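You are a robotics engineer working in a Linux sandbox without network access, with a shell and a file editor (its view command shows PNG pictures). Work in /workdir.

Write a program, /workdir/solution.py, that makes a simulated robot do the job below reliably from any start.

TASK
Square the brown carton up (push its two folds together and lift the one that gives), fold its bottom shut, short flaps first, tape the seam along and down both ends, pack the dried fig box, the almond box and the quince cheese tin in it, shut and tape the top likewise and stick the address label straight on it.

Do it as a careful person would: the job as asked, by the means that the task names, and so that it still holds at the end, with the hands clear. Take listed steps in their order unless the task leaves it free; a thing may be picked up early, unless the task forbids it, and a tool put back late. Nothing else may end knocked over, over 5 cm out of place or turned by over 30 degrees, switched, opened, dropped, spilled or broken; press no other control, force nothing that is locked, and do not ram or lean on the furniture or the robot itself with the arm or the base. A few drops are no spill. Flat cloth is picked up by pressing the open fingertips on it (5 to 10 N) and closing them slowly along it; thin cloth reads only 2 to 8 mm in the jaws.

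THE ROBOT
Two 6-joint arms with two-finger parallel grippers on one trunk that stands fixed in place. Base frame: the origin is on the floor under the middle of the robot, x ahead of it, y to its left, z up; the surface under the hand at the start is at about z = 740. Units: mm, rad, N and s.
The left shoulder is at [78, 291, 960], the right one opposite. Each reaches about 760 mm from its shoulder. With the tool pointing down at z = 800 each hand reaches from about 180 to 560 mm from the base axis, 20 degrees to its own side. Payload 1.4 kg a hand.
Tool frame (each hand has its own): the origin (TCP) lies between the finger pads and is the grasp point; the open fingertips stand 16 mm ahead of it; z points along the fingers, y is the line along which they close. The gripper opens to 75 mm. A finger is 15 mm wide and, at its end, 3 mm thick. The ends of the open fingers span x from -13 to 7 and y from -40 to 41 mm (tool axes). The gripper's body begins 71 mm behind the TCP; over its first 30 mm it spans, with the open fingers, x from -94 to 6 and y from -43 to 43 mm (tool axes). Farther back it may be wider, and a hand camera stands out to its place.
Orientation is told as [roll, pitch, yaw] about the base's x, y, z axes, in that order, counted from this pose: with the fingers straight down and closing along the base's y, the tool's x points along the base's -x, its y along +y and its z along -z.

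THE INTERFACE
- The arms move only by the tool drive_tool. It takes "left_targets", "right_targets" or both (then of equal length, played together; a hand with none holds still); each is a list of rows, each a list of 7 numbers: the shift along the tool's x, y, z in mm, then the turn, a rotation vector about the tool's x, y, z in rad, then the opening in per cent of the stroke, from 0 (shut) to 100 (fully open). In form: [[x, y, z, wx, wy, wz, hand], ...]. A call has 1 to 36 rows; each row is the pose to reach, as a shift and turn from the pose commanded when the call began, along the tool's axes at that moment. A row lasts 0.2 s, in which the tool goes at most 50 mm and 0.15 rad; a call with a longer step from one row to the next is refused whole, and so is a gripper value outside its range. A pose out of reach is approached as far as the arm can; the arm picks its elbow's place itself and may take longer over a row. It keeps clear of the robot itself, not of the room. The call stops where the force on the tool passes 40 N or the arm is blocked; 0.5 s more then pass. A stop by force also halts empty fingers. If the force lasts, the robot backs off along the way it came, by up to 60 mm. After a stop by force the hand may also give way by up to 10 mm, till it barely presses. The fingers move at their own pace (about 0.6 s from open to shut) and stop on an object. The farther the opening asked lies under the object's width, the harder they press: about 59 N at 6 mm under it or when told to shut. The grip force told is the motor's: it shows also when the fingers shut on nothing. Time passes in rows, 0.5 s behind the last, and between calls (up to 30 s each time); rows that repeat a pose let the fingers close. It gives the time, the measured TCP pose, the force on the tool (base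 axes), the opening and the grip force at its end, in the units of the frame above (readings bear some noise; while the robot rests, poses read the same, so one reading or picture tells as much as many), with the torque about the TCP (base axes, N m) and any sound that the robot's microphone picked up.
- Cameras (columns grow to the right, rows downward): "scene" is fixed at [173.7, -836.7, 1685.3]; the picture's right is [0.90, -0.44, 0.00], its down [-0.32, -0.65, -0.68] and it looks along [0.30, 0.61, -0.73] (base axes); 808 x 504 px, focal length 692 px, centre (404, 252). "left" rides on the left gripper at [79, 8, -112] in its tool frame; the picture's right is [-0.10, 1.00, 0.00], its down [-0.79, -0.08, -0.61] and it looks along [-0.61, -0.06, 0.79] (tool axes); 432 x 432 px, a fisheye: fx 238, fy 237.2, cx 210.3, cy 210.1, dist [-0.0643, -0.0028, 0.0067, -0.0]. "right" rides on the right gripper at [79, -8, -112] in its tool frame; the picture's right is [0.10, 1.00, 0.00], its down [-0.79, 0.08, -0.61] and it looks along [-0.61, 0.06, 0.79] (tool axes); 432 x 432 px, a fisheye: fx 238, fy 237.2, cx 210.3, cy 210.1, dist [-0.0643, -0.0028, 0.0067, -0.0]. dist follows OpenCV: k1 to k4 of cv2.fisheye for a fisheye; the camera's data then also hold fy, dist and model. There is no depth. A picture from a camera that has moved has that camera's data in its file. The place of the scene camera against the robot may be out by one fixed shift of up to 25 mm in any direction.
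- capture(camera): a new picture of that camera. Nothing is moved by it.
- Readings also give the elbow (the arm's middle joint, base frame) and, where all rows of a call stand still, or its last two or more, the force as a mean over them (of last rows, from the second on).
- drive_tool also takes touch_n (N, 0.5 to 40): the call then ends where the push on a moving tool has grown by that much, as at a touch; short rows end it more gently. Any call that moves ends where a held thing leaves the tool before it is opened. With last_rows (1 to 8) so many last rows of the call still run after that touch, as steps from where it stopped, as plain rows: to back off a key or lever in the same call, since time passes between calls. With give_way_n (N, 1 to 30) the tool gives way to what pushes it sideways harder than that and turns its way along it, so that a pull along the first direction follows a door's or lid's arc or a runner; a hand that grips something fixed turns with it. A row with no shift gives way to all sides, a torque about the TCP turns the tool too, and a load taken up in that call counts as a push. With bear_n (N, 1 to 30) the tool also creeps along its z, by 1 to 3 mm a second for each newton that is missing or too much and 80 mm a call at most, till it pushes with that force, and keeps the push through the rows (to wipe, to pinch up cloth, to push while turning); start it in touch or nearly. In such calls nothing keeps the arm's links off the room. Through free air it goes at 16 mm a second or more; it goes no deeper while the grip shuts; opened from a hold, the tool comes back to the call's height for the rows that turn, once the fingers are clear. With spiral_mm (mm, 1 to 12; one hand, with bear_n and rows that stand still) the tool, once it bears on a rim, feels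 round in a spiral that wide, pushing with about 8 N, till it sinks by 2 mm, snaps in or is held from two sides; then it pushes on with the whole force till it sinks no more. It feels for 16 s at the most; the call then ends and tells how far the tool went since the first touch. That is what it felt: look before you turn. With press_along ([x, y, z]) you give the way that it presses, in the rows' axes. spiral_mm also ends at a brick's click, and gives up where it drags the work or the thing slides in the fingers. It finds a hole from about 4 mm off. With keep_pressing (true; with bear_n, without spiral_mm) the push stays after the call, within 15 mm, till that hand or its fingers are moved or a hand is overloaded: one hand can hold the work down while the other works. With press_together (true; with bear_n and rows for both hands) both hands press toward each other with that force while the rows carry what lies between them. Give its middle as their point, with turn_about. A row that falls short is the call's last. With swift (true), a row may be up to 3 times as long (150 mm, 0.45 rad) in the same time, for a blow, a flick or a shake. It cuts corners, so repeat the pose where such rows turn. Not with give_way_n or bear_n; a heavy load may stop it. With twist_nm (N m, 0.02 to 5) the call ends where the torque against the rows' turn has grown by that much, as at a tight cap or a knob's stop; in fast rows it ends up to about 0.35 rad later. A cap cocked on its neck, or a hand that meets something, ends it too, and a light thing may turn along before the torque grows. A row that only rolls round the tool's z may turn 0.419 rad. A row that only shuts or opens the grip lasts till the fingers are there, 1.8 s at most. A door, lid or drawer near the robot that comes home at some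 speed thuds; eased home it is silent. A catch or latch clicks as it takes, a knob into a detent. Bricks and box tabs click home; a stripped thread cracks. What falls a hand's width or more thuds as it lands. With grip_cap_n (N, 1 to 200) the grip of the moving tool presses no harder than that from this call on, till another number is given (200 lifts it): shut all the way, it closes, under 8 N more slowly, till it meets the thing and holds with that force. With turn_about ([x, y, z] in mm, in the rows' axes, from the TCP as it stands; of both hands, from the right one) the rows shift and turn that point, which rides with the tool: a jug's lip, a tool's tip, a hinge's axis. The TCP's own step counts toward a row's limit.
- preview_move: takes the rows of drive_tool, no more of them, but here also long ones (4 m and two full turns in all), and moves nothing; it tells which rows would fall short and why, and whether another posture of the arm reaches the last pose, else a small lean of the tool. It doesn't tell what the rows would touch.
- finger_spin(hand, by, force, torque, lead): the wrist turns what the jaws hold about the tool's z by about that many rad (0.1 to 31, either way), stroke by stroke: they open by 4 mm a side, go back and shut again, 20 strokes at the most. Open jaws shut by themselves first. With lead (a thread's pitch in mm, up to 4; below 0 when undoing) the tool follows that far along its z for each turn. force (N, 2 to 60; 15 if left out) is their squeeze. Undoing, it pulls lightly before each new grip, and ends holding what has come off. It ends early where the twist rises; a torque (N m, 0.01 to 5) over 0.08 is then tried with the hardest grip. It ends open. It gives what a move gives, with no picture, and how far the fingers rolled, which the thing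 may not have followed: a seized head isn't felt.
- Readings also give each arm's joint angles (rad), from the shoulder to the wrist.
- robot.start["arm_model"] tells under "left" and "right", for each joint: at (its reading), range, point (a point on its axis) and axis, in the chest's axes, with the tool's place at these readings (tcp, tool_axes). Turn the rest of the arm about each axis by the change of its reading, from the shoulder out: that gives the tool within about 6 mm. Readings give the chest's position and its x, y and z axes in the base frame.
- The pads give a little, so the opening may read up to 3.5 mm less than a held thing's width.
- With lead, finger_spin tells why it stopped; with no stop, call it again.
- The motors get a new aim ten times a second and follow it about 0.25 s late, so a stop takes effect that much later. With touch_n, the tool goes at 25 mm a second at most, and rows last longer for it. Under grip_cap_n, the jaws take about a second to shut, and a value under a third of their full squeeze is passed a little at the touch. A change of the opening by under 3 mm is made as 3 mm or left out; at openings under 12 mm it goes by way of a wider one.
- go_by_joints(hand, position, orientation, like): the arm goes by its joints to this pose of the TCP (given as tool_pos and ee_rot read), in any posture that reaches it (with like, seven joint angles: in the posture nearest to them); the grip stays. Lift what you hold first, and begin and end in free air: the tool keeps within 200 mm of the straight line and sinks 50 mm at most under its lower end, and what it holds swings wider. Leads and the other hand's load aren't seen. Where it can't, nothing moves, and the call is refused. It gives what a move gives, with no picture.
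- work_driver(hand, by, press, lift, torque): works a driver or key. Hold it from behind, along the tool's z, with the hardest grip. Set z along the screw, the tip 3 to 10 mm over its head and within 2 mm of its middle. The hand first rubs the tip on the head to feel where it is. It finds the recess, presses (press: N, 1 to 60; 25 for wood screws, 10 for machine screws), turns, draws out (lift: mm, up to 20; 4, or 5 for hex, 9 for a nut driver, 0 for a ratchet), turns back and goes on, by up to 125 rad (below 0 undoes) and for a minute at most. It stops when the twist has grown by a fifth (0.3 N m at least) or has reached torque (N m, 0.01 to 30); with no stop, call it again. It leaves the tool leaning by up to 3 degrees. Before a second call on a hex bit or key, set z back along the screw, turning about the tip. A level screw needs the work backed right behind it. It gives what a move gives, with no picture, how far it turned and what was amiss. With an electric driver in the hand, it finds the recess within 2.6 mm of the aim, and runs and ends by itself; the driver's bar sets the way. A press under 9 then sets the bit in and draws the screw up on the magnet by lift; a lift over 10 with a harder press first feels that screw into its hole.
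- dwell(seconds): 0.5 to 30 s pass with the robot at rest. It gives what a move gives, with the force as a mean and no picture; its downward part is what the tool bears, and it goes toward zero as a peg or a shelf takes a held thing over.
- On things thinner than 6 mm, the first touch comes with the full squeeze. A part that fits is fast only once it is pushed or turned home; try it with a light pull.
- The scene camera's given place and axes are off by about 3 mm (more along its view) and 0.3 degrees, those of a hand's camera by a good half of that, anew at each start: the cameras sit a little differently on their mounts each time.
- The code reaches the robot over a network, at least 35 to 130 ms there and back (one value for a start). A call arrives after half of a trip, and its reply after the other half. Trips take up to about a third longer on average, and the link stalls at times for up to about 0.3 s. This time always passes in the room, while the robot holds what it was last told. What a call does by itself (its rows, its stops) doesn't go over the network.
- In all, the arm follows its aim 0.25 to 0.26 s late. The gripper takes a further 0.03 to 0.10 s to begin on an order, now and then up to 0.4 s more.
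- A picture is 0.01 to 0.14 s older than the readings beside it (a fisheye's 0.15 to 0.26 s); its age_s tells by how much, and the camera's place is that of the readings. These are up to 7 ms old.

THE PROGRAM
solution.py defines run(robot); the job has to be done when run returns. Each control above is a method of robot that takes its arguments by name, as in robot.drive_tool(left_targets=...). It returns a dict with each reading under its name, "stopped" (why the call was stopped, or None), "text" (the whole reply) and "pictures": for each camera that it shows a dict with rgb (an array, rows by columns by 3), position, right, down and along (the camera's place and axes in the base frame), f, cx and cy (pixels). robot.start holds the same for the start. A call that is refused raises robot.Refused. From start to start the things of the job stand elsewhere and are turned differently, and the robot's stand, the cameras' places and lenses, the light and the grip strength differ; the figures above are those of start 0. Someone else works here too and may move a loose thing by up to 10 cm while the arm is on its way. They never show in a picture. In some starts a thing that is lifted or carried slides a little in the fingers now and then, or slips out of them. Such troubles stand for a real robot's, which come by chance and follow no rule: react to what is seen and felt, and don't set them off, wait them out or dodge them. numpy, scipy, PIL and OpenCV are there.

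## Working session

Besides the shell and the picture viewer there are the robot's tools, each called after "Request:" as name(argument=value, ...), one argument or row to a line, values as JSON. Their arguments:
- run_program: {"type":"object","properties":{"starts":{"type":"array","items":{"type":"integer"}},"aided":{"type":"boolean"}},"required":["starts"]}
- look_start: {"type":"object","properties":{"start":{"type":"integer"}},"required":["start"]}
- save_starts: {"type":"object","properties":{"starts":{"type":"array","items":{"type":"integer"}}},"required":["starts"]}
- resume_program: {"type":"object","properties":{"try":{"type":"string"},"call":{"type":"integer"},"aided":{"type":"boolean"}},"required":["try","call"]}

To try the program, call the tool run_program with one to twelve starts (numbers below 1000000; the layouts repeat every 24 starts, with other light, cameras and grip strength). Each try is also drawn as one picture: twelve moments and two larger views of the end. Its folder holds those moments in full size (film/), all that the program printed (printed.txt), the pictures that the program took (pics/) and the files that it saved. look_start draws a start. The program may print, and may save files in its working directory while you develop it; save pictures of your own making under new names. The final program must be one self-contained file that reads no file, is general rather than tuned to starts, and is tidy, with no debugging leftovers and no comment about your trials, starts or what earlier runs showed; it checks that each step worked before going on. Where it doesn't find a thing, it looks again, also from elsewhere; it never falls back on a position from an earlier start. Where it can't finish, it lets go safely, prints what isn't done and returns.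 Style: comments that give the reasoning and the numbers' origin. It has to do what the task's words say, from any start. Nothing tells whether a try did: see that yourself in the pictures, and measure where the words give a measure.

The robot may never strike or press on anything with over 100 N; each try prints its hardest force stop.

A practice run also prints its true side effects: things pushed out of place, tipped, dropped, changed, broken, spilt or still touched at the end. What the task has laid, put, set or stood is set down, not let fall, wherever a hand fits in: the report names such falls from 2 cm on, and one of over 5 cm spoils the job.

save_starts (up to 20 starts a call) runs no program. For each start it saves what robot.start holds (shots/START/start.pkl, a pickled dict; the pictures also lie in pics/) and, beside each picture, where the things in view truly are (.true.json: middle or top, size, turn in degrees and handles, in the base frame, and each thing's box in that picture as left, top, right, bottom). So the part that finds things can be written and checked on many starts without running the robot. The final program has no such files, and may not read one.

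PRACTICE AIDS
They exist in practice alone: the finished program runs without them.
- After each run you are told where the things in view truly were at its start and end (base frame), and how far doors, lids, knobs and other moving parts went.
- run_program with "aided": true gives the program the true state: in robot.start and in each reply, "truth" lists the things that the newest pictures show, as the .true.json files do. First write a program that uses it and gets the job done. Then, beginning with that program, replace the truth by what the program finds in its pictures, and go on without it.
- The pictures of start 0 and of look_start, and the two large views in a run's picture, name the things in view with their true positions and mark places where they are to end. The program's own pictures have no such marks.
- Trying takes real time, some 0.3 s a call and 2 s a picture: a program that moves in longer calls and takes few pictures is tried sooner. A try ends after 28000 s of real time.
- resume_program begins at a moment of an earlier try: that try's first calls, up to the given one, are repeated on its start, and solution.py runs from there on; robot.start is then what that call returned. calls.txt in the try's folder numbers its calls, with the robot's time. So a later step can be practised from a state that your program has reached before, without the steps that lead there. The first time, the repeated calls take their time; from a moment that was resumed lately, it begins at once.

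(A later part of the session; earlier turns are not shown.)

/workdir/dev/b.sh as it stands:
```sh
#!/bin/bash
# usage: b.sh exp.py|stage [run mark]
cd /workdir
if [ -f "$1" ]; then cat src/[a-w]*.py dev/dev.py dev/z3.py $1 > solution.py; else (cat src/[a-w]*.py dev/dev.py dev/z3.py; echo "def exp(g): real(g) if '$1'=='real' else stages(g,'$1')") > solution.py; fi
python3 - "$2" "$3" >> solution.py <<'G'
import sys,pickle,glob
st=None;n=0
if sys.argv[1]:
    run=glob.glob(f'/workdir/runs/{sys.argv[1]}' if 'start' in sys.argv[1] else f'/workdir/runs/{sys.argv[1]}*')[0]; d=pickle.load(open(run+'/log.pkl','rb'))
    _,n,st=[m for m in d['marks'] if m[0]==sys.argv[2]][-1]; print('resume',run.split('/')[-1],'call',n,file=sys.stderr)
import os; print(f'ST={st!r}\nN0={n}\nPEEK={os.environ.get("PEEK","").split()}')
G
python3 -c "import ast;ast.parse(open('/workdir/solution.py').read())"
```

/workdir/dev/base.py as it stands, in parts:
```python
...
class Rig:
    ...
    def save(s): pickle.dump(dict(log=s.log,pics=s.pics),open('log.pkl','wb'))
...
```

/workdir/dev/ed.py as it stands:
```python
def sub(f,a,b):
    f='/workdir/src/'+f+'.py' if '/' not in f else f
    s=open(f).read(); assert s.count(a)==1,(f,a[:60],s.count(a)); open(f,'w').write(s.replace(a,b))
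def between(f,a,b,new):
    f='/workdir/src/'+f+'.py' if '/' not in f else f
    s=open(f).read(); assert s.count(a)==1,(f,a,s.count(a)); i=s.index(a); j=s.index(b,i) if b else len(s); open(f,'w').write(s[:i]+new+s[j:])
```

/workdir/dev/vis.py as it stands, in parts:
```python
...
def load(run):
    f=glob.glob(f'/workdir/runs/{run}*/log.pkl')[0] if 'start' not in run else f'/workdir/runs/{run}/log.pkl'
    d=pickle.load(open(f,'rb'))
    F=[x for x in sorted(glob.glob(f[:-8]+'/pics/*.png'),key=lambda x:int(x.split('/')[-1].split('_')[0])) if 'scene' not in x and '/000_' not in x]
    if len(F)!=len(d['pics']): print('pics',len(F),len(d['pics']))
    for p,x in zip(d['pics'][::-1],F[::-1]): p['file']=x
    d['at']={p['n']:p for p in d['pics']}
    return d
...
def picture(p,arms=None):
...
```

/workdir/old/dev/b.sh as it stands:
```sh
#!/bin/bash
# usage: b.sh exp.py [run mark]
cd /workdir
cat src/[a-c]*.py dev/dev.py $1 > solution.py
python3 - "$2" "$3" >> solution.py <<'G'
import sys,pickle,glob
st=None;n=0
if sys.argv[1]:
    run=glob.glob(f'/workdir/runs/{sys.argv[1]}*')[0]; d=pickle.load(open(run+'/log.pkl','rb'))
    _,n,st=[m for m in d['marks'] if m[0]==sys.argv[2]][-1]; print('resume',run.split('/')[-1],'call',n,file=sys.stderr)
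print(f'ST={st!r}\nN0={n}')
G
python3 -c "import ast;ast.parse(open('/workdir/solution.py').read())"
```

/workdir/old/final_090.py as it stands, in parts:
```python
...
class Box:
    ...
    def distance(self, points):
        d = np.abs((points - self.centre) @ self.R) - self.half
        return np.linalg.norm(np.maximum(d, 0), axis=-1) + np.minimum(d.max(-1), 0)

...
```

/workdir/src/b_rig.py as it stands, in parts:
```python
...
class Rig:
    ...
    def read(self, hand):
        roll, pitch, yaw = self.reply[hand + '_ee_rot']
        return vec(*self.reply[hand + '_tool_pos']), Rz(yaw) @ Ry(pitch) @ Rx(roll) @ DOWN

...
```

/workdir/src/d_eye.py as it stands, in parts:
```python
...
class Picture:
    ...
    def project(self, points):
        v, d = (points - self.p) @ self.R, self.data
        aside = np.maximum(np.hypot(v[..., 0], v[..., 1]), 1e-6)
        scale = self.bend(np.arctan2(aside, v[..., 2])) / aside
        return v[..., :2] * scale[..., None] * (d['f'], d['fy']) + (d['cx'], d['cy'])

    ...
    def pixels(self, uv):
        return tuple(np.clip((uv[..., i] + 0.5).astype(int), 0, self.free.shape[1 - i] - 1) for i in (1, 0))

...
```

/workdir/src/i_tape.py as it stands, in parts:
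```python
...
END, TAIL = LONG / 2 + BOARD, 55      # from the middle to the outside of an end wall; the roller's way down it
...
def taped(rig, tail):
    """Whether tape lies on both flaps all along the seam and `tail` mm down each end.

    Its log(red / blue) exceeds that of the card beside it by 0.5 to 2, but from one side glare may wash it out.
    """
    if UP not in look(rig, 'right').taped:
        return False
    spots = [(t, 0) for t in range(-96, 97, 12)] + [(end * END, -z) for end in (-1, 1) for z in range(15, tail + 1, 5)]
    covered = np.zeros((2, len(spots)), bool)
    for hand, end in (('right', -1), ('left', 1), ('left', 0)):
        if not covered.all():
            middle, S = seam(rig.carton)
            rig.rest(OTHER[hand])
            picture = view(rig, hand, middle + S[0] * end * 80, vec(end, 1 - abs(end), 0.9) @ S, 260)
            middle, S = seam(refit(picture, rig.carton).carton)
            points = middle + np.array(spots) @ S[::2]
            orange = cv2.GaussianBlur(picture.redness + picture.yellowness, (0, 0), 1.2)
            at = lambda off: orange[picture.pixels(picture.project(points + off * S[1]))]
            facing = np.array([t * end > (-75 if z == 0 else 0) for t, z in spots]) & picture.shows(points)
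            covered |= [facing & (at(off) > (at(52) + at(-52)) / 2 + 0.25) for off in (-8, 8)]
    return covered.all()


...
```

```bash
cd /workdir && export OMP_NUM_THREADS=1 && cat > dev/tf2.py <<'E'
import pickle,numpy as np
np.set_printoptions(suppress=True,precision=2,linewidth=220)
R=pickle.load(open('/workdir/v/tf.pkl','rb')); END=108.6
spots = [(t, 0) for t in range(-96, 97, 12)] + [(end * END, -z) for end in (-1, 1) for z in range(15, 51, 5)]
T=np.array(spots); lid=T[:,1]==0
for run,n,k,end,F,S in R[-6:]:
    d=F[:,[3,4]]-F[:,[1,6]].mean(1)[:,None]
    print(k,end); 
    for nm,x in zip(('orange','red','tone'),(d[0]+d[1],d[0],d[2])): print('  ',nm.ljust(6),x[0])
rows={}
for run,n,k,end,F,S in R[:-6]:
    fac=np.array([t * end > (-75 if z == 0 else 0) for t, z in spots])
    ref=F[:,[1,6]].mean(1)
    for part,m in (('lid',lid),('wall',~lid)):
        for kind,idx in (('tape',(3,4)),('bare',(2,5)),('bare62',(0,7))):
            for i in idx:
                mm=m&fac&S[i]&S[1]&S[6]
                rows.setdefault((end,part,kind),[]).append(np.c_[(F[:,i]-ref).T[mm]])
for key,v in sorted(rows.items()):
    v=np.vstack(v)
    if not len(v): continue
    o=v[:,0]+v[:,1]; q=(0.1,1,5,50,95,99,99.9)
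    print(key,len(v),'orange',np.percentile(o,q),'red',np.percentile(v[:,0],q),'tone',np.percentile(v[:,2],q))
import matplotlib
E
python3 dev/tf2.py 2>&1 | grep -v -i -E "matplotlib|traceback|File"
```

```text
442 -1
   orange [0.75 0.78 0.77 0.71 0.64 0.63 0.66 0.67 0.68 0.72 0.73 0.74 0.75 0.76 0.78 0.78 0.77 1.24 1.72 1.87 1.88 1.88 1.86 1.86 1.82 0.78 0.79 0.79 0.76 0.75 0.75 0.75 0.74]
   red    [0.19 0.19 0.19 0.19 0.18 0.18 0.18 0.19 0.18 0.18 0.18 0.18 0.18 0.18 0.18 0.18 0.18 0.22 0.24 0.24 0.23 0.23 0.24 0.24 0.23 0.18 0.18 0.18 0.18 0.18 0.18 0.18 0.18]
   tone   [-0.13 -0.14 -0.16 -0.17 -0.15 -0.13 -0.13 -0.13 -0.11 -0.11 -0.09 -0.1  -0.11 -0.12 -0.12 -0.11 -0.06 -0.17 -0.31 -0.34 -0.32 -0.31 -0.32 -0.32 -0.31 -0.11 -0.12 -0.12 -0.11 -0.11 -0.11 -0.11 -0.11]
447 1
   orange [-0.19 -0.27 -0.34 -0.34 -0.33 -0.32 -0.3  -0.29 -0.28 -0.27 -0.23 -0.21 -0.17 -0.13 -0.09 -0.06 -0.04 -0.34 -0.34 -0.33 -0.32 -0.31 -0.31 -0.31 -0.3   1.44  1.41  1.43  1.47  1.44  1.47  1.45  1.44]
   red    [-0.02 -0.05 -0.08 -0.07 -0.07 -0.06 -0.05 -0.04 -0.04 -0.03 -0.02 -0.01  0.01  0.02  0.04  0.04  0.05 -0.08 -0.08 -0.07 -0.06 -0.06 -0.06 -0.06 -0.05  0.16  0.16  0.15  0.16  0.16  0.16  0.16  0.16]
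   tone   [ 0.3   0.37  0.43  0.41  0.39  0.37  0.35  0.33  0.33  0.32  0.29  0.27  0.25  0.21  0.19  0.19  0.22  0.43  0.42  0.4   0.38  0.37  0.37  0.37  0.35 -0.01 -0.01 -0.03 -0.03 -0.04 -0.05 -0.04 -0.03]
453 0
   orange [0.05 0.14 0.31 0.1  0.09 0.08 0.07 0.11 0.16 0.2  0.22 0.25 0.24 0.26 0.3  0.35 0.36 0.17 0.1  0.21 0.24 0.24 0.24 0.21 0.15 0.22 0.23 0.26 0.24 0.21 0.1  0.06 0.06]
   red    [0.07 0.11 0.17 0.1  0.09 0.09 0.08 0.09 0.11 0.11 0.12 0.12 0.12 0.13 0.14 0.14 0.14 0.09 0.08 0.12 0.12 0.11 0.1  0.08 0.04 0.12 0.12 0.13 0.13 0.12 0.08 0.06 0.05]
   tone   [ 0.24  0.19  0.53  0.38  0.05  0.05  0.07  0.07  0.08  0.08  0.06  0.05  0.02 -0.01 -0.01 -0.01  0.02  0.12  0.4   0.45  0.48  0.47  0.44  0.44  0.48  0.2   0.16  0.1   0.07  0.07  0.06  0.05  0.04]
705 -1
   orange [0.81 0.85 0.8  0.68 0.64 0.64 0.71 0.74 0.74 0.73 0.7  0.66 0.63 0.61 0.63 0.66 0.72 1.22 1.67 1.8  1.82 1.84 1.84 1.79 1.78 0.66 0.65 0.62 0.61 0.6  0.61 0.62 0.63]
   red    [0.2  0.2  0.2  0.19 0.17 0.18 0.19 0.19 0.19 0.19 0.19 0.18 0.17 0.17 0.17 0.17 0.18 0.21 0.23 0.23 0.23 0.23 0.23 0.23 0.23 0.17 0.17 0.17 0.17 0.17 0.17 0.17 0.18]
   tone   [-0.17 -0.18 -0.17 -0.13 -0.12 -0.11 -0.13 -0.14 -0.14 -0.13 -0.12 -0.11 -0.1  -0.1  -0.11 -0.11 -0.1   0.01 -0.24 -0.29 -0.29 -0.3  -0.31 -0.31 -0.32 -0.11 -0.11 -0.1  -0.1  -0.09 -0.09 -0.09 -0.09]
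710 1
   orange [-0.26 -0.36 -0.37 -0.36 -0.34 -0.34 -0.33 -0.31 -0.29 -0.28 -0.26 -0.23 -0.19 -0.16 -0.12 -0.07 -0.05 -0.38 -0.36 -0.35 -0.34 -0.33 -0.33 -0.32 -0.31  1.38  1.35  1.33  1.29  1.23  1.22  1.19  1.21]
   red    [-0.05 -0.09 -0.09 -0.08 -0.07 -0.07 -0.06 -0.05 -0.04 -0.03 -0.02 -0.02 -0.    0.01  0.03  0.05  0.05 -0.1  -0.09 -0.08 -0.07 -0.07 -0.06 -0.06 -0.05  0.16  0.17  0.17  0.16  0.16  0.16  0.16  0.16]
   tone   [ 0.36  0.46  0.47  0.45  0.43  0.41  0.4   0.38  0.35  0.33  0.3   0.28  0.25  0.22  0.19  0.16  0.2   0.47  0.46  0.44  0.43  0.43  0.41  0.39  0.38 -0.03 -0.05 -0.06 -0.05 -0.04 -0.03 -0.01 -0.01]
715 0
   orange [ 0.12  0.1   0.17  0.11  0.09  0.09  0.07  0.06  0.09  0.14  0.19  0.26  0.34  0.43  0.47  0.49  0.48  0.06  0.05  0.06  0.07  0.11  0.21  0.27  0.23  0.07  0.14  0.18  0.2   0.11  0.01 -0.02 -0.02]
   red    [0.09 0.09 0.11 0.1  0.09 0.09 0.08 0.08 0.09 0.1  0.11 0.12 0.14 0.15 0.16 0.16 0.16 0.07 0.07 0.08 0.07 0.07 0.1  0.12 0.08 0.08 0.1  0.11 0.12 0.09 0.05 0.04 0.03]
   tone   [ 0.13  0.1   0.25  0.38  0.08  0.06  0.08  0.09  0.07  0.03  0.02  0.02  0.02 -0.02 -0.05 -0.06 -0.05  0.14  0.18  0.13  0.1   0.19  0.38  0.45  0.43  0.28  0.19  0.13  0.08  0.06  0.06  0.06  0.04]
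(-1, 'lid', 'bare') 3060 orange [-0.03 -0.03 -0.02 -0.    0.02  0.03  0.05] red [-0.02 -0.01 -0.01 -0.    0.01  0.01  0.03] tone [-0.1  -0.06 -0.04  0.    0.04  0.05  0.07]
(-1, 'lid', 'bare62') 3060 orange [-0.04 -0.04 -0.03 -0.    0.02  0.03  0.04] red [-0.02 -0.01 -0.01 -0.    0.01  0.01  0.03] tone [-0.11 -0.06 -0.05  0.    0.04  0.05  0.07]
(-1, 'lid', 'tape') 3060 orange [0.22 0.47 0.58 0.89 1.16 1.31 1.54] red [0.06 0.15 0.17 0.19 0.21 0.22 0.23] tone [-0.23 -0.22 -0.2  -0.15 -0.09 -0.06 -0.02]
(-1, 'wall', 'bare') 1632 orange [-0.52 -0.12 -0.1   0.01  0.12  0.16  0.81] red [-0.11 -0.03 -0.02  0.    0.03  0.04  0.17] tone [-0.21 -0.18 -0.15 -0.    0.11  0.13  0.2 ]
(-1, 'wall', 'bare62') 1632 orange [-0.33 -0.16 -0.13 -0.01  0.11  0.14  0.25] red [-0.06 -0.04 -0.03 -0.    0.02  0.03  0.06] tone [-0.31 -0.19 -0.14  0.01  0.15  0.17  0.19]
(-1, 'wall', 'tape') 1632 orange [-0.51  0.    1.52  1.87  2.03  2.11  2.2 ] red [-0.11  0.    0.17  0.2   0.23  0.24  0.26] tone [-0.38 -0.36 -0.32 -0.2  -0.07  0.05  0.21]
(0, 'lid', 'bare') 1460 orange [-0.04 -0.03 -0.02 -0.    0.02  0.03  0.04] red [-0.01 -0.01 -0.01 -0.    0.01  0.01  0.01] tone [-0.08 -0.06 -0.04  0.    0.05  0.08  0.11]
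(0, 'lid', 'bare62') 1412 orange [-0.05 -0.03 -0.02 -0.    0.02  0.03  0.05] red [-0.02 -0.01 -0.01 -0.    0.01  0.01  0.02] tone [-0.17 -0.1  -0.07 -0.    0.05  0.09  0.12]
(0, 'lid', 'tape') 1460 orange [-0.18 -0.09  0.04  0.93  1.19  1.24  1.33] red [-0.01 -0.01  0.07  0.19  0.21  0.21  0.22] tone [-0.21 -0.2  -0.18 -0.14  0.04  0.21  0.3 ]
(1, 'lid', 'bare') 3060 orange [-0.05 -0.03 -0.02 -0.    0.02  0.03  0.04] red [-0.02 -0.01 -0.01 -0.    0.01  0.01  0.02] tone [-0.09 -0.05 -0.04  0.    0.04  0.05  0.08]
(1, 'lid', 'bare62') 3060 orange [-0.06 -0.03 -0.02 -0.    0.02  0.03  0.04] red [-0.02 -0.01 -0.01 -0.    0.01  0.01  0.02] tone [-0.09 -0.06 -0.04  0.    0.04  0.06  0.09]
(1, 'lid', 'tape') 3060 orange [-0.39 -0.34 -0.27  0.1   0.66  0.92  1.  ] red [-0.12 -0.07 -0.04  0.09  0.18  0.2   0.21] tone [-0.2  -0.18 -0.11  0.08  0.34  0.4   0.45]
(1, 'wall', 'bare') 1632 orange [-0.16 -0.12 -0.08 -0.    0.11  0.16  0.74] red [-0.03 -0.02 -0.01  0.    0.02  0.03  0.17] tone [-0.13 -0.09 -0.07 -0.    0.04  0.06  0.08]
(1, 'wall', 'bare62') 1632 orange [-0.16 -0.14 -0.11 -0.02  0.07  0.11  0.17] red [-0.04 -0.03 -0.02 -0.    0.01  0.02  0.03] tone [-0.09 -0.07 -0.05  0.01  0.06  0.08  0.1 ]
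(1, 'wall', 'tape') 1632 orange [-0.03 -0.    0.67  1.26  1.55  1.65  1.72] red [-0.01  0.    0.12  0.16  0.18  0.19  0.19] tone [-0.16 -0.13 -0.07 -0.01  0.03  0.06  0.07]
```

```bash
cd /workdir && export OMP_NUM_THREADS=1 && cat > dev/tf3.py <<'E'
import pickle,numpy as np
np.set_printoptions(suppress=True,precision=3,linewidth=220)
R=pickle.load(open('/workdir/v/tf.pkl','rb')); END=108.6
spots = [(t, 0) for t in range(-96, 97, 12)] + [(end * END, -z) for end in (-1, 1) for z in range(15, 51, 5)]
T=np.array(spots); lid=T[:,1]==0
rows={}; G={}
for run,n,k,end,F,S in R:
    fac=np.array([t * end > (-75 if z == 0 else 0) for t, z in spots])
    ref=F[:,[1,6]].mean(1); D=np.hypot(*(F[:2]-ref[:2,None])); O=(F[:2]-ref[:2,None]).sum(0)
    G.setdefault((run,n),[]).append((end,fac&S[3],D,O))
    if '221' in run: print(k,D[3][:17]); continue
    for part,m in (('lid',lid),('wall',~lid)):
        for kind,idx in (('tape',(3,4)),('bare',(2,5,0,7))):
            for i in idx: rows.setdefault((end,part,kind),[]).append(D[i][m&fac&S[i]&S[1]&S[6]])
for key,v in sorted(rows.items()):
    v=np.concatenate(v)
    if len(v): print(key,len(v),np.percentile(v,(0,0.1,1,5,50,95,99,99.9,100)))
for key,V in G.items():
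    best=np.max([f*D[[3,4]] for e,f,D,O in V[:2]],0)[:,:17].min(); old=np.max([f*O[[3,4]] for e,f,D,O in V],0)
    if best<0.12 or old.min()<0.25: print(key,len(V),'lid 2 views',round(best,3),'old lid',old[:,:17].min().round(2),'old wall',old[:,17:].min().round(2))
E
python3 dev/tf3.py
```

```text
442 [0.598 0.626 0.61  0.553 0.489 0.484 0.511 0.516 0.529 0.572 0.584 0.588 0.596 0.61  0.625 0.621 0.616]
447 [0.17  0.227 0.274 0.276 0.27  0.264 0.254 0.246 0.243 0.237 0.216 0.2   0.179 0.149 0.127 0.109 0.097]
453 [0.071 0.113 0.223 0.097 0.091 0.089 0.086 0.096 0.118 0.14  0.159 0.174 0.173 0.184 0.216 0.254 0.258]
705 [0.648 0.683 0.635 0.524 0.494 0.496 0.556 0.578 0.587 0.572 0.544 0.511 0.488 0.472 0.493 0.52  0.57 ]
710 [0.22  0.285 0.298 0.291 0.281 0.276 0.275 0.265 0.253 0.248 0.236 0.215 0.191 0.166 0.153 0.125 0.117]
715 [0.096 0.092 0.125 0.099 0.085 0.089 0.083 0.087 0.092 0.107 0.136 0.185 0.242 0.321 0.352 0.368 0.36 ]
(-1, 'lid', 'bare') 6120 [0.    0.    0.001 0.002 0.007 0.021 0.029 0.036 0.043]
(-1, 'lid', 'tape') 3060 [0.127 0.17  0.352 0.447 0.724 0.974 1.122 1.33  1.409]
(-1, 'wall', 'bare') 3264 [0.001 0.001 0.003 0.009 0.056 0.112 0.172 0.592 0.698]
(-1, 'wall', 'tape') 1632 [0.003 0.011 0.25  1.357 1.673 1.83  1.901 1.979 2.02 ]
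(0, 'lid', 'bare') 2872 [0.    0.    0.001 0.002 0.008 0.021 0.031 0.04  0.051]
(0, 'lid', 'tape') 1460 [0.001 0.003 0.011 0.101 0.762 1.012 1.064 1.151 1.178]
(1, 'lid', 'bare') 6120 [0.    0.    0.001 0.002 0.008 0.021 0.028 0.051 0.114]
(1, 'lid', 'tape') 3060 [0.003 0.005 0.017 0.08  0.159 0.509 0.746 0.82  0.838]
(1, 'wall', 'bare') 3264 [0.    0.001 0.003 0.007 0.042 0.107 0.14  0.567 0.623]
(1, 'wall', 'tape') 1632 [0.001 0.002 0.012 0.541 1.115 1.393 1.486 1.558 1.574]
('085_start48', 355) 3 lid 2 views 0.007 old lid 0.0 old wall 0.93
('085_start48', 439) 2 lid 2 views 0.141 old lid 0.2 old wall 1.11
('085_start48', 773) 3 lid 2 views 0.12 old lid 0.78 old wall -0.0
('085_start48', 856) 3 lid 2 views 0.11 old lid 0.8 old wall -0.0
('085_start48', 938) 2 lid 2 views 0.106 old lid 0.14 old wall 0.97
('085_start49', 386) 2 lid 2 views 0.129 old lid 0.18 old wall 1.47
('085_start50', 426) 3 lid 2 views 0.007 old lid 0.0 old wall 0.01
('085_start50', 521) 3 lid 2 views 0.006 old lid 0.0 old wall -0.0
('085_start52', 366) 2 lid 2 views 0.082 old lid 0.07 old wall 1.4
('085_start52', 707) 3 lid 2 views 0.082 old lid 0.72 old wall -0.0
('085_start52', 792) 2 lid 2 views 0.08 old lid 0.0 old wall 1.41
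('085_start53', 380) 2 lid 2 views 0.133 old lid 0.19 old wall 1.23
('085_start53', 719) 2 lid 2 views 0.15 old lid 0.21 old wall 0.92
('085_start55', 327) 2 lid 2 views 0.147 old lid 0.21 old wall 1.25
('085_start55', 656) 2 lid 2 views 0.151 old lid 0.21 old wall 1.23
('085_start56', 349) 3 lid 2 views 0.004 old lid 0.0 old wall 1.25
('085_start56', 434) 2 lid 2 views 0.095 old lid 0.12 old wall 1.3
('085_start56', 797) 2 lid 2 views 0.084 old lid 0.07 old wall 1.18
('085_start61', 412) 2 lid 2 views 0.115 old lid 0.15 old wall 1.23
('085_start61', 750) 3 lid 2 views 0.121 old lid 0.86 old wall -0.0
('085_start61', 834) 2 lid 2 views 0.115 old lid 0.15 old wall 0.98
('085_start62', 343) 3 lid 2 views 0.007 old lid 0.0 old wall 1.48
('085_start62', 426) 2 lid 2 views 0.131 old lid 0.18 old wall 1.4
('085_start62', 758) 2 lid 2 views 0.132 old lid 0.18 old wall 1.26
('085_start63', 357) 2 lid 2 views 0.111 old lid 0.15 old wall 1.3
('085_start63', 695) 2 lid 2 views 0.151 old lid 0.21 old wall 1.21
('085_start64', 394) 3 lid 2 views 0.129 old lid 0.83 old wall -0.0
('085_start64', 477) 2 lid 2 views 0.112 old lid 0.15 old wall 1.53
('085_start64', 840) 2 lid 2 views 0.096 old lid 0.12 old wall 1.31
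('087_start75', 404) 2 lid 2 views 0.136 old lid 0.19 old wall 0.84
('087_start78', 390) 2 lid 2 views 0.114 old lid 0.15 old wall 1.41
('087_start78', 719) 3 lid 2 views 0.005 old lid 0.0 old wall 1.23
('087_start78', 801) 3 lid 2 views 0.005 old lid 0.0 old wall 1.24
('087_start78', 883) 3 lid 2 views 0.003 old lid 0.0 old wall 1.29
('087_start78', 966) 3 lid 2 views 0.005 old lid 0.0 old wall 1.2
('087_start82', 330) 2 lid 2 views 0.131 old lid 0.18 old wall 1.23
('087_start83', 364) 2 lid 2 views 0.091 old lid 0.0 old wall 1.0
('087_start83', 697) 2 lid 2 views 0.126 old lid 0.0 old wall 0.67
('087_start84', 367) 2 lid 2 views 0.085 old lid 0.0 old wall 1.12
('087_start84', 710) 2 lid 2 views 0.096 old lid 0.0 old wall 0.92
('087_start89', 367) 2 lid 2 views 0.13 old lid 0.18 old wall 1.08
('087_start90', 361) 2 lid 2 views 0.15 old lid 0.21 old wall 1.2
('087_start90', 705) 3 lid 2 views 0.495 old lid 0.62 old wall 0.0
('087_start93', 357) 2 lid 2 views 0.168 old lid 0.24 old wall 0.06
('087_start93', 698) 2 lid 2 views 0.098 old lid 0.12 old wall 1.09
('087_start94', 340) 2 lid 2 views 0.073 old lid 0.04 old wall 1.41
('087_start94', 680) 2 lid 2 views 0.076 old lid 0.0 old wall 1.18
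('087_start95', 352) 2 lid 2 views 0.083 old lid 0.02 old wall 1.33
('087_start95', 677) 2 lid 2 views 0.01 old lid 0.0 old wall 1.03
('088_start101', 377) 3 lid 2 views 0.08 old lid 0.61 old wall 1.36
('088_start101', 714) 3 lid 2 views 0.074 old lid 0.53 old wall 1.28
('088_start103', 685) 3 lid 2 views 0.09 old lid 0.71 old wall 1.2
('088_start105', 730) 3 lid 2 views 0.462 old lid 0.59 old wall -0.0
('088_start110', 359) 3 lid 2 views 0.112 old lid 0.93 old wall 1.39
('088_start78', 359) 3 lid 2 views 0.117 old lid 0.88 old wall 1.43
('088_start96', 371) 3 lid 2 views 0.088 old lid 0.68 old wall 1.35
('088_start96', 711) 3 lid 2 views 0.088 old lid 0.59 old wall 1.16
('088_start97', 366) 3 lid 2 views 0.105 old lid 1.02 old wall 0.95
('088_start97', 730) 3 lid 2 views 0.082 old lid 0.86 old wall 0.73
('088_start98', 375) 3 lid 2 views 0.108 old lid 0.81 old wall 1.48
('088_start98', 724) 3 lid 2 views 0.111 old lid 0.79 old wall 1.46
('089_start123', 387) 3 lid 2 views 0.088 old lid 0.86 old wall 1.14
('089_start126', 350) 3 lid 2 views 0.081 old lid 0.69 old wall 1.27
('089_start126', 691) 3 lid 2 views 0.084 old lid 0.62 old wall 1.12
('089_start130', 356) 3 lid 2 views 0.087 old lid 0.95 old wall 1.02
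('089_start130', 717) 3 lid 2 views 0.112 old lid 0.95 old wall 0.84
('089_start131', 364) 3 lid 2 views 0.076 old lid 0.51 old wall 1.47
('089_start131', 708) 3 lid 2 views 0.081 old lid 0.47 old wall 1.37
('089_start140', 367) 3 lid 2 views 0.086 old lid 0.56 old wall 1.31
('089_start140', 714) 3 lid 2 views 0.096 old lid 0.47 old wall 1.17
('089_start141', 333) 3 lid 2 views 0.104 old lid 0.82 old wall 1.03
('089_start141', 677) 3 lid 2 views 0.097 old lid 0.84 old wall 0.96
('089_start142', 366) 3 lid 2 views 0.095 old lid 0.98 old wall 1.31
('090_start221', 442) 3 lid 2 views 0.08 old lid 0.22 old wall 0.49
('090_start221', 705) 3 lid 2 views 0.087 old lid 0.21 old wall 1.17
```

```bash
cd /workdir && python3 - <<'E'
exec(open('dev/ed.py').read())
sub('i_tape','''    Its log(red / blue) exceeds that of the card beside it by 0.5 to 2, but from one side glare may wash it out.
''','''    Its hue lies 0.5 to 2 from that of the card beside it, and still 0.07 where glare on the lid turns it pink. Bare
    card differs by under 0.05 on the evenly lit lid, and by under 0.2 on the walls.
''')
sub('i_tape','''    covered = np.zeros((2, len(spots)), bool)
''','''    covered, limits = np.zeros((2, len(spots)), bool), [0.25 if z else 0.055 for _, z in spots]
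''')
sub('i_tape','''            orange = cv2.GaussianBlur(picture.redness + picture.yellowness, (0, 0), 1.2)
            at = lambda off: orange[picture.pixels(picture.project(points + off * S[1]))]
''','''            hue = cv2.GaussianBlur(np.dstack([picture.redness, picture.yellowness]), (0, 0), 1.2)
            at = lambda off: hue[picture.pixels(picture.project(points + off * S[1]))]
''')
sub('i_tape','''            covered |= [facing & (at(off) > (at(52) + at(-52)) / 2 + 0.25) for off in (-8, 8)]
''','''            covered |= [facing & (np.hypot(*(at(off) - (at(52) + at(-52)) / 2).T) > limits) for off in (-8, 8)]
''')
E
sed -n '/^def taped/,/return covered/p' src/i_tape.py; ls runs/090_start218/pics/*.png | xargs -n1 basename | sed 's/.png//' | tr '\n' ' '; ls runs/090_start218/film
```

```text
def taped(rig, tail):
    """Whether tape lies on both flaps all along the seam and `tail` mm down each end.

    Its hue lies 0.5 to 2 from that of the card beside it, and still 0.07 where glare on the lid turns it pink. Bare
    card differs by under 0.05 on the evenly lit lid, and by under 0.2 on the walls.
    """
    if UP not in look(rig, 'right').taped:
        return False
    spots = [(t, 0) for t in range(-96, 97, 12)] + [(end * END, -z) for end in (-1, 1) for z in range(15, tail + 1, 5)]
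    covered, limits = np.zeros((2, len(spots)), bool), [0.25 if z else 0.055 for _, z in spots]
    for hand, end in (('right', -1), ('left', 1), ('left', 0)):
        if not covered.all():
            middle, S = seam(rig.carton)
            rig.rest(OTHER[hand])
            picture = view(rig, hand, middle + S[0] * end * 80, vec(end, 1 - abs(end), 0.9) @ S, 260)
            middle, S = seam(refit(picture, rig.carton).carton)
            points = middle + np.array(spots) @ S[::2]
            hue = cv2.GaussianBlur(np.dstack([picture.redness, picture.yellowness]), (0, 0), 1.2)
            at = lambda off: hue[picture.pixels(picture.project(points + off * S[1]))]
            facing = np.array([t * end > (-75 if z == 0 else 0) for t, z in spots]) & picture.shows(points)
            covered |= [facing & (np.hypot(*(at(off) - (at(52) + at(-52)) / 2).T) > limits) for off in (-8, 8)]
    return covered.all()
000_left 000_right 000_scene 004_right 008_right 012_right 017_right 021_right 024_right 029_right 033_left 037_left 040_left 045_left 049_left 052_left 057_left 062_right 070_right 080_right 088_right 098_left 106_left 114_left 122_left 127_left 134_left 144_right 155_right 158_right 162_left 183_right 189_left 201_left 206_right 220_right 225_right 230_right 241_right 247_right 253_left 267_left 272_left 277_left 285_left 290_left 294_left 305_left 309_left 313_left 329_left 334_left 339_right 353_right 358_right 364_right 372_left 376_left 382_left 391_right 437_right 445_right 449_right 454_left 459_left 467_right 480_right 486_right 501_right 506_left 517_left 521_left 527_left 528_left 538_left 541_left 549_right 553_left 556_right 560_left 566_left 573_left 579_left 580_left 591_left 595_left 605_left 609_right 616_right 617_right 627_right 631_right 644_right 650_right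 654_right 664_right 669_right 676_left 689_left 694_left 698_left 706_left 711_left 715_left 725_left 730_left 737_right 750_right 755_right 760_right 768_left 774_right 822_right 829_right 834_right 840_right 845_left 850_left 863_right 868_right 873_right 900_right 904_right 910_right 915_right 00_0s.png
01_56s.png
02_114s.png
03_165s.png
04_262s.png
05_447s.png
06_689s.png
07_898s.png
08_1107s.png
09_1294s.png
10_1596s.png
11_1895s.png
```

View /workdir/runs/090_start218/film.png

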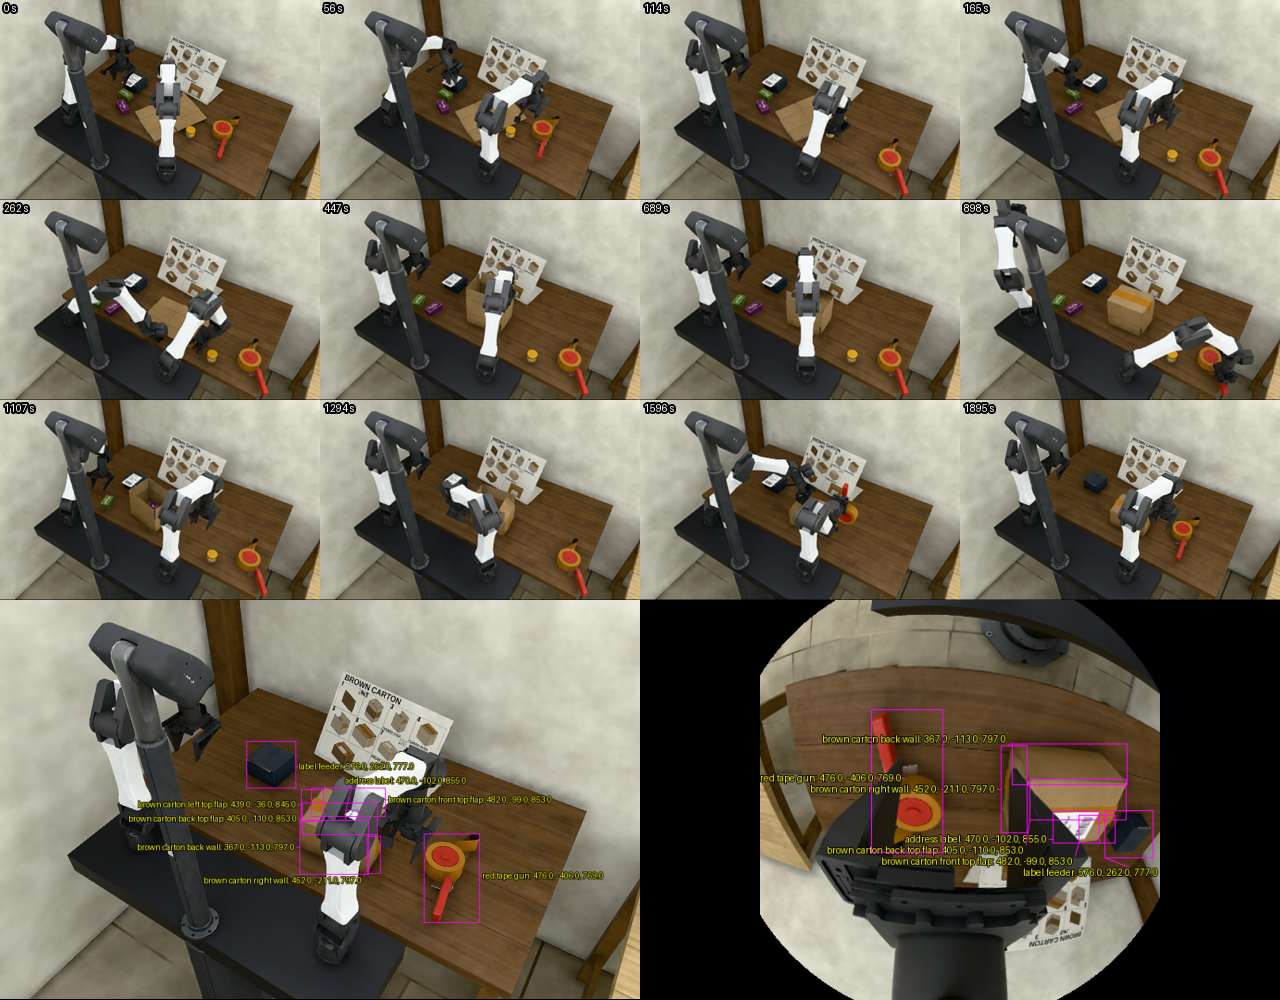

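```bash
cd /workdir && cat > dev/pp.py <<'E'
import sys
from PIL import Image,ImageDraw
run,names=sys.argv[1],sys.argv[2:]
import glob
cols=4; W=Image.new('RGB',(432*min(cols,len(names)),330*((len(names)+cols-1)//cols)))
for i,n in enumerate(names):
    f=glob.glob(f'/workdir/runs/{run}/pics/{int(n):03d}_*.png')[0]
    im=Image.open(f).convert('RGB').crop((0,0,432,330)); ImageDraw.Draw(im).text((4,4),f.split('/')[-1],fill=(255,255,0)); W.paste(im,(432*(i%cols),330*(i//cols)))
W.save('/workdir/v/s.png')
E
python3 dev/pp.py 090_start218 538 541 579 580 591 595 617 627; awk '$1>=520 && $1<=550' runs/090_start218/calls.txt | tr '\n' ';' | cut -c1-1500
```

```text
520 1149.7 s drive_tool;521 1151.5 s drive_tool;522 1156.4 s drive_tool;523 1157.6 s drive_tool;524 1157.7 s capture;525 1157.9 s capture;526 1160.8 s drive_tool;527 1163.0 s drive_tool;528 1164.2 s drive_tool;529 1166.0 s drive_tool;530 1167.6 s drive_tool;531 1169.0 s drive_tool;532 1173.0 s drive_tool;533 1176.7 s drive_tool;534 1177.8 s dwell;535 1177.8 s capture;536 1183.0 s drive_tool;537 1187.2 s drive_tool;538 1188.2 s drive_tool;539 1188.3 s capture;540 1190.5 s drive_tool;541 1193.9 s drive_tool;542 1198.1 s drive_tool;543 1199.1 s drive_tool;544 1200.5 s drive_tool;545 1202.2 s drive_tool;546 1206.8 s drive_tool;547 1209.2 s drive_tool;548 1210.3 s dwell;549 1210.4 s capture;550 1214.5 s drive_tool;
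```

View /workdir/v/s.png

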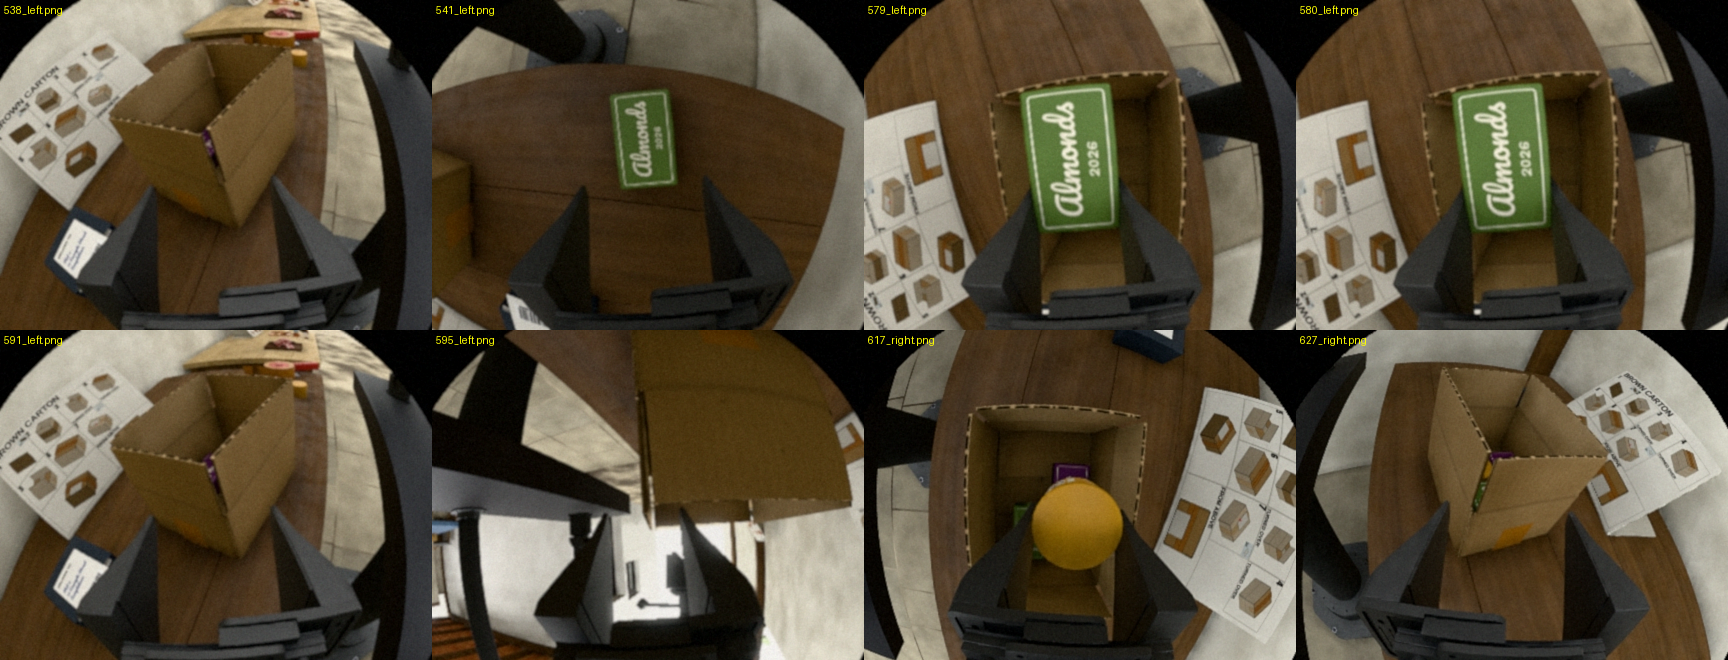

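```bash
cd /workdir && export OMP_NUM_THREADS=1
dev/b.sh done && timeout 500 python3 dev/fake.py -q 3 2>&1 | tail -4; dev/b.sh real
```

```text
  take right gun ([-95 -28  -6] R) t=1448 #581
  put right gun@[ 560 -480]25 t=1459 #587
== mark done call 593 t=1468 cpu 47
sim 1471 cpu 46
```

Request:
run_program(
  starts=[218,221,144,145,146,147,148,149,150,151,152,153],
  aided=true,
)

```text
start 218: the program ran to its end; ended at 1811 s after 816 calls; force stops 0; side effects: none; picture: runs/091_start218/film.png
truly, at the start (base frame, mm): brown carton middle [409.0, -38.0, 742.0], turned -28.0 degrees; dried fig box middle [366.0, 202.0, 758.0], turned -120.0 degrees; brown carton inside top [386.0, -81.0, 818.0], turned -28.0 degrees; almond box middle [463.0, 255.0, 757.0], turned 82.0 degrees; quince cheese tin middle [413.0, -243.0, 762.0], turned -103.0 degrees; address label middle [550.0, 263.0, 815.0], turned -94.0 degrees; brown carton left bottom flap middle [340.0, -102.0, 748.0], turned to 0.0 degrees (shut 90.0, open 0.0); brown carton front bottom flap middle [365.0, -120.0, 742.0], turned to 0.0 degrees (shut 90.0, open 0.0); brown carton left wall middle [383.0, -23.0, 748.0], turned to 2.0 degrees (shut 90.0, open 0.0); brown carton left top flap middle [426.0, 56.0, 748.0], turned to 0.0 degrees (shut 90.0, open 0.0); label feeder middle [576.0, 262.0, 777.0], turned -94.0 degrees; brown carton front top flap middle [454.0, 45.0, 742.0], turned to 0.0 degrees (shut 90.0, open 0.0); brown carton back bottom flap middle [496.0, -192.0, 751.0], turned to 0.0 degrees (shut 90.0, open 0.0); brown carton back wall middle [541.0, -109.0, 751.0], turned to 178.0 degrees (shut 90.0, open 0.0); brown carton back top flap middle [586.0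, -27.0, 751.0], turned to 0.0 degrees (shut 90.0, open 0.0); red tape gun middle [482.0, -405.0, 769.0], turned 10.0 degrees
truly, at the end (base frame, mm): brown carton middle [526.0, -104.0, 797.0], turned -87.0 degrees; address label middle [480.0, -105.0, 855.0], turned -178.0 degrees; brown carton right top flap middle [451.0, -179.0, 847.0], turned to 92.5 degrees (shut 90.0, open 0.0); brown carton right wall middle [454.0, -217.0, 797.0], turned to 87.5 degrees (shut 90.0, open 0.0); brown carton back top flap middle [411.0, -115.0, 853.0], turned to 90.2 degrees (shut 90.0, open 0.0); brown carton back wall middle [373.0, -117.0, 797.0], turned to 92.5 degrees (shut 90.0, open 0.0); red tape gun middle [489.0, -399.0, 769.0], turned 10.0 degrees; brown carton front top flap middle [488.0, -105.0, 853.0], turned to 90.2 degrees (shut 90.0, open 0.0); label feeder middle [576.0, 262.0, 777.0], turned -94.0 degrees; brown carton left top flap middle [448.0, -41.0, 845.0], turned to 95.5 degrees (shut 90.0, open 0.0); brown carton left wall middle [445.0, -3.0, 797.0], turned to 87.5 degrees (shut 90.0, open 0.0)
truly, parts that move: brown carton left bottom flap turns from 90 (shut) to 0 (open) degrees: 0 at the start, -1.3 to 157.7 on the way, 89.7 at the end; brown carton front bottom flap turns from 90 (shut) to 0 (open) degrees: 0 at the start, -2 to 90.4 on the way, 90 at the end; brown carton left wall turns from 90 (shut) to 0 (open) degrees: 2 at the start, 2 to 135 on the way, 87.5 at the end; brown carton left top flap turns from 90 (shut) to 0 (open) degrees: 0 at the start, 0 to 157.4 on the way, 95.5 at the end; brown carton front top flap turns from 90 (shut) to 0 (open) degrees: 0 at the start, -2 to 90.4 on the way, 90.2 at the end; brown carton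 back bottom flap turns from 90 (shut) to 0 (open) degrees: 0 at the start, -16.1 to 90.4 on the way, 90 at the end; brown carton back wall turns from 90 (shut) to 0 (open) degrees: 178 at the start, 45 to 178 on the way, 92.5 at the end; brown carton back top flap turns from 90 (shut) to 0 (open) degrees: 0 at the start, -0.7 to 90.4 on the way, 90.2 at the end

start 221: the program ran to its end; ended at 1853 s after 814 calls; force stops 0; side effects: none; picture: runs/091_start221/film.png
truly, at the start (base frame, mm): brown carton middle [493.0, -60.0, 742.0], turned -59.0 degrees; dried fig box middle [426.0, 212.0, 758.0], turned -62.0 degrees; brown carton inside top [451.0, -86.0, 818.0], turned -59.0 degrees; almond box middle [483.0, 339.0, 757.0], turned 179.0 degrees; quince cheese tin middle [409.0, -233.0, 762.0], turned -91.0 degrees; address label middle [651.0, 280.0, 815.0], turned -85.0 degrees; brown carton left bottom flap middle [401.0, -81.0, 748.0], turned to 0.0 degrees (shut 90.0, open 0.0); brown carton front bottom flap middle [413.0, -109.0, 742.0], turned to 0.0 degrees (shut 90.0, open 0.0); brown carton left wall middle [478.0, -34.0, 748.0], turned to 2.0 degrees (shut 90.0, open 0.0); brown carton back bottom flap middle [492.0, -237.0, 751.0], turned to 0.0 degrees (shut 90.0, open 0.0); brown carton left top flap middle [555.0, 12.0, 748.0], turned to 0.0 degrees (shut 90.0, open 0.0); brown carton front top flap middle [574.0, -11.0, 742.0], turned to 0.0 degrees (shut 90.0, open 0.0); brown carton back wall middle [572.0, -188.0, 751.0], turned to 178.0 degrees (shut 90.0, open 0.0); label feeder middle [677.0, 283.0, 777.0], turned -85.0 degrees; brown carton back top flap middle [652.0, -139.0, 751.0], turned to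 0.0 degrees (shut 90.0, open 0.0)
truly, at the end (base frame, mm): brown carton middle [528.0, -98.0, 797.0], turned -88.0 degrees; address label middle [483.0, -104.0, 855.0], turned -178.0 degrees; brown carton right wall middle [456.0, -211.0, 797.0], turned to 87.4 degrees (shut 90.0, open 0.0); brown carton back top flap middle [413.0, -110.0, 853.0], turned to 90.2 degrees (shut 90.0, open 0.0); brown carton back wall middle [375.0, -111.0, 797.0], turned to 92.6 degrees (shut 90.0, open 0.0); brown carton front top flap middle [490.0, -100.0, 853.0], turned to 90.2 degrees (shut 90.0, open 0.0); brown carton left top flap middle [450.0, -36.0, 847.0], turned to 93.4 degrees (shut 90.0, open 0.0); brown carton left wall middle [447.0, 2.0, 797.0], turned to 87.4 degrees (shut 90.0, open 0.0); red tape gun middle [643.0, -370.0, 769.0], turned -13.0 degrees; label feeder middle [677.0, 283.0, 777.0], turned -85.0 degrees
truly, parts that move: brown carton left bottom flap turns from 90 (shut) to 0 (open) degrees: 0 at the start, -0.1 to 155.7 on the way, 89.7 at the end; brown carton front bottom flap turns from 90 (shut) to 0 (open) degrees: 0 at the start, -1.8 to 90.4 on the way, 90 at the end; brown carton left wall turns from 90 (shut) to 0 (open) degrees: 2 at the start, 2 to 133.9 on the way, 87.4 at the end; brown carton back bottom flap turns from 90 (shut) to 0 (open) degrees: 0 at the start, -14 to 90.4 on the way, 90 at the end; brown carton left top flap turns from 90 (shut) to 0 (open) degrees: 0 at the start, 0 to 154 on the way, 93.4 at the end; brown carton front top flap turns from 90 (shut) to 0 (open) degrees: 0 at the start, -1.9 to 90.4 on the way, 90.2 at the end; brown carton back wall turns from 90 (shut) to 0 (open) degrees: 178 at the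 start, 46.1 to 178 on the way, 92.6 at the end; brown carton back top flap turns from 90 (shut) to 0 (open) degrees: 0 at the start, -0.9 to 90.4 on the way, 90.2 at the end

start 144: the program ran to its end; ended at 1674 s after 755 calls; force stops 0; side effects: none; picture: runs/091_start144/film.png
truly, at the start (base frame, mm): dried fig box middle [366.0, 179.0, 758.0], turned -112.0 degrees; brown carton inside top [440.0, -5.0, 818.0], turned -90.0 degrees; almond box middle [435.0, 340.0, 757.0], turned -50.0 degrees; quince cheese tin middle [385.0, -335.0, 762.0], turned -90.0 degrees; address label middle [595.0, 250.0, 815.0], turned -90.0 degrees; brown carton back bottom flap middle [396.0, -155.0, 751.0], turned to 0.0 degrees (shut 90.0, open 0.0); brown carton right bottom flap middle [400.0, -185.0, 744.0], turned to -0.0 degrees (shut 90.0, open 0.0); brown carton front bottom flap middle [396.0, -5.0, 742.0], turned to 0.0 degrees (shut 90.0, open 0.0); brown carton left bottom flap middle [400.0, 25.0, 748.0], turned to 0.0 degrees (shut 90.0, open 0.0); brown carton back wall middle [490.0, -155.0, 751.0], turned to 178.0 degrees (shut 90.0, open 0.0); brown carton right wall middle [490.0, -185.0, 744.0], turned to 2.0 degrees (shut 90.0, open 0.0); brown carton left wall middle [490.0, 25.0, 748.0], turned to 2.0 degrees (shut 90.0, open 0.0); brown carton back top flap middle [584.0, -155.0, 751.0], turned to 0.0 degrees (shut 90.0, open 0.0); brown carton right top flap middle [580.0, -185.0, 744.0], turned to -0.0 degrees (shut 90.0, open 0.0); brown carton front top flap middle [584.0, -5.0, 742.0], turned to 0.0 degrees (shut 90.0, open 0.0); brown carton left top flap middle [580.0, 25.0, 748.0], turned to 0.0 degrees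 (shut 90.0, open 0.0)
truly, at the end (base frame, mm): brown carton middle [534.0, -97.0, 797.0], turned -86.0 degrees; address label middle [490.0, -98.0, 855.0], turned -176.0 degrees; brown carton right top flap middle [461.0, -174.0, 848.0], turned to 92.4 degrees (shut 90.0, open 0.0); brown carton right wall middle [466.0, -212.0, 797.0], turned to 87.4 degrees (shut 90.0, open 0.0); brown carton back top flap middle [419.0, -112.0, 853.0], turned to 90.2 degrees (shut 90.0, open 0.0); brown carton back wall middle [381.0, -115.0, 797.0], turned to 92.6 degrees (shut 90.0, open 0.0); red tape gun middle [512.0, -415.0, 769.0], turned 10.0 degrees; brown carton front top flap middle [496.0, -100.0, 853.0], turned to 90.2 degrees (shut 90.0, open 0.0); brown carton left top flap middle [454.0, -37.0, 846.0], turned to 95.4 degrees (shut 90.0, open 0.0); label feeder middle [621.0, 250.0, 777.0], turned -90.0 degrees
truly, parts that move: brown carton back bottom flap turns from 90 (shut) to 0 (open) degrees: 0 at the start, -15 to 90.4 on the way, 90 at the end; brown carton right bottom flap turns from 90 (shut) to 0 (open) degrees: -0 at the start, -0.1 to 156.4 on the way, 89.7 at the end; brown carton front bottom flap turns from 90 (shut) to 0 (open) degrees: 0 at the start, -1.4 to 90.4 on the way, 90 at the end; brown carton left bottom flap turns from 90 (shut) to 0 (open) degrees: 0 at the start, -0.1 to 153.7 on the way, 89.7 at the end; brown carton back wall turns from 90 (shut) to 0 (open) degrees: 178 at the start, 45.3 to 178 on the way, 92.6 at the end; brown carton right wall turns from 90 (shut) to 0 (open) degrees: 2 at the start, 2 to 134.7 on the way, 87.4 at the end; brown carton left wall turns from 90 (shut) to 0 (open) degrees: 2 at the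 start, 2 to 134.7 on the way, 87.4 at the end; brown carton back top flap turns from 90 (shut) to 0 (open) degrees: 0 at the start, 0 to 90.4 on the way, 90.2 at the end

start 145: the program ran to its end; ended at 1735 s after 784 calls; force stops 0; side effects: none; picture: runs/091_start145/film.png
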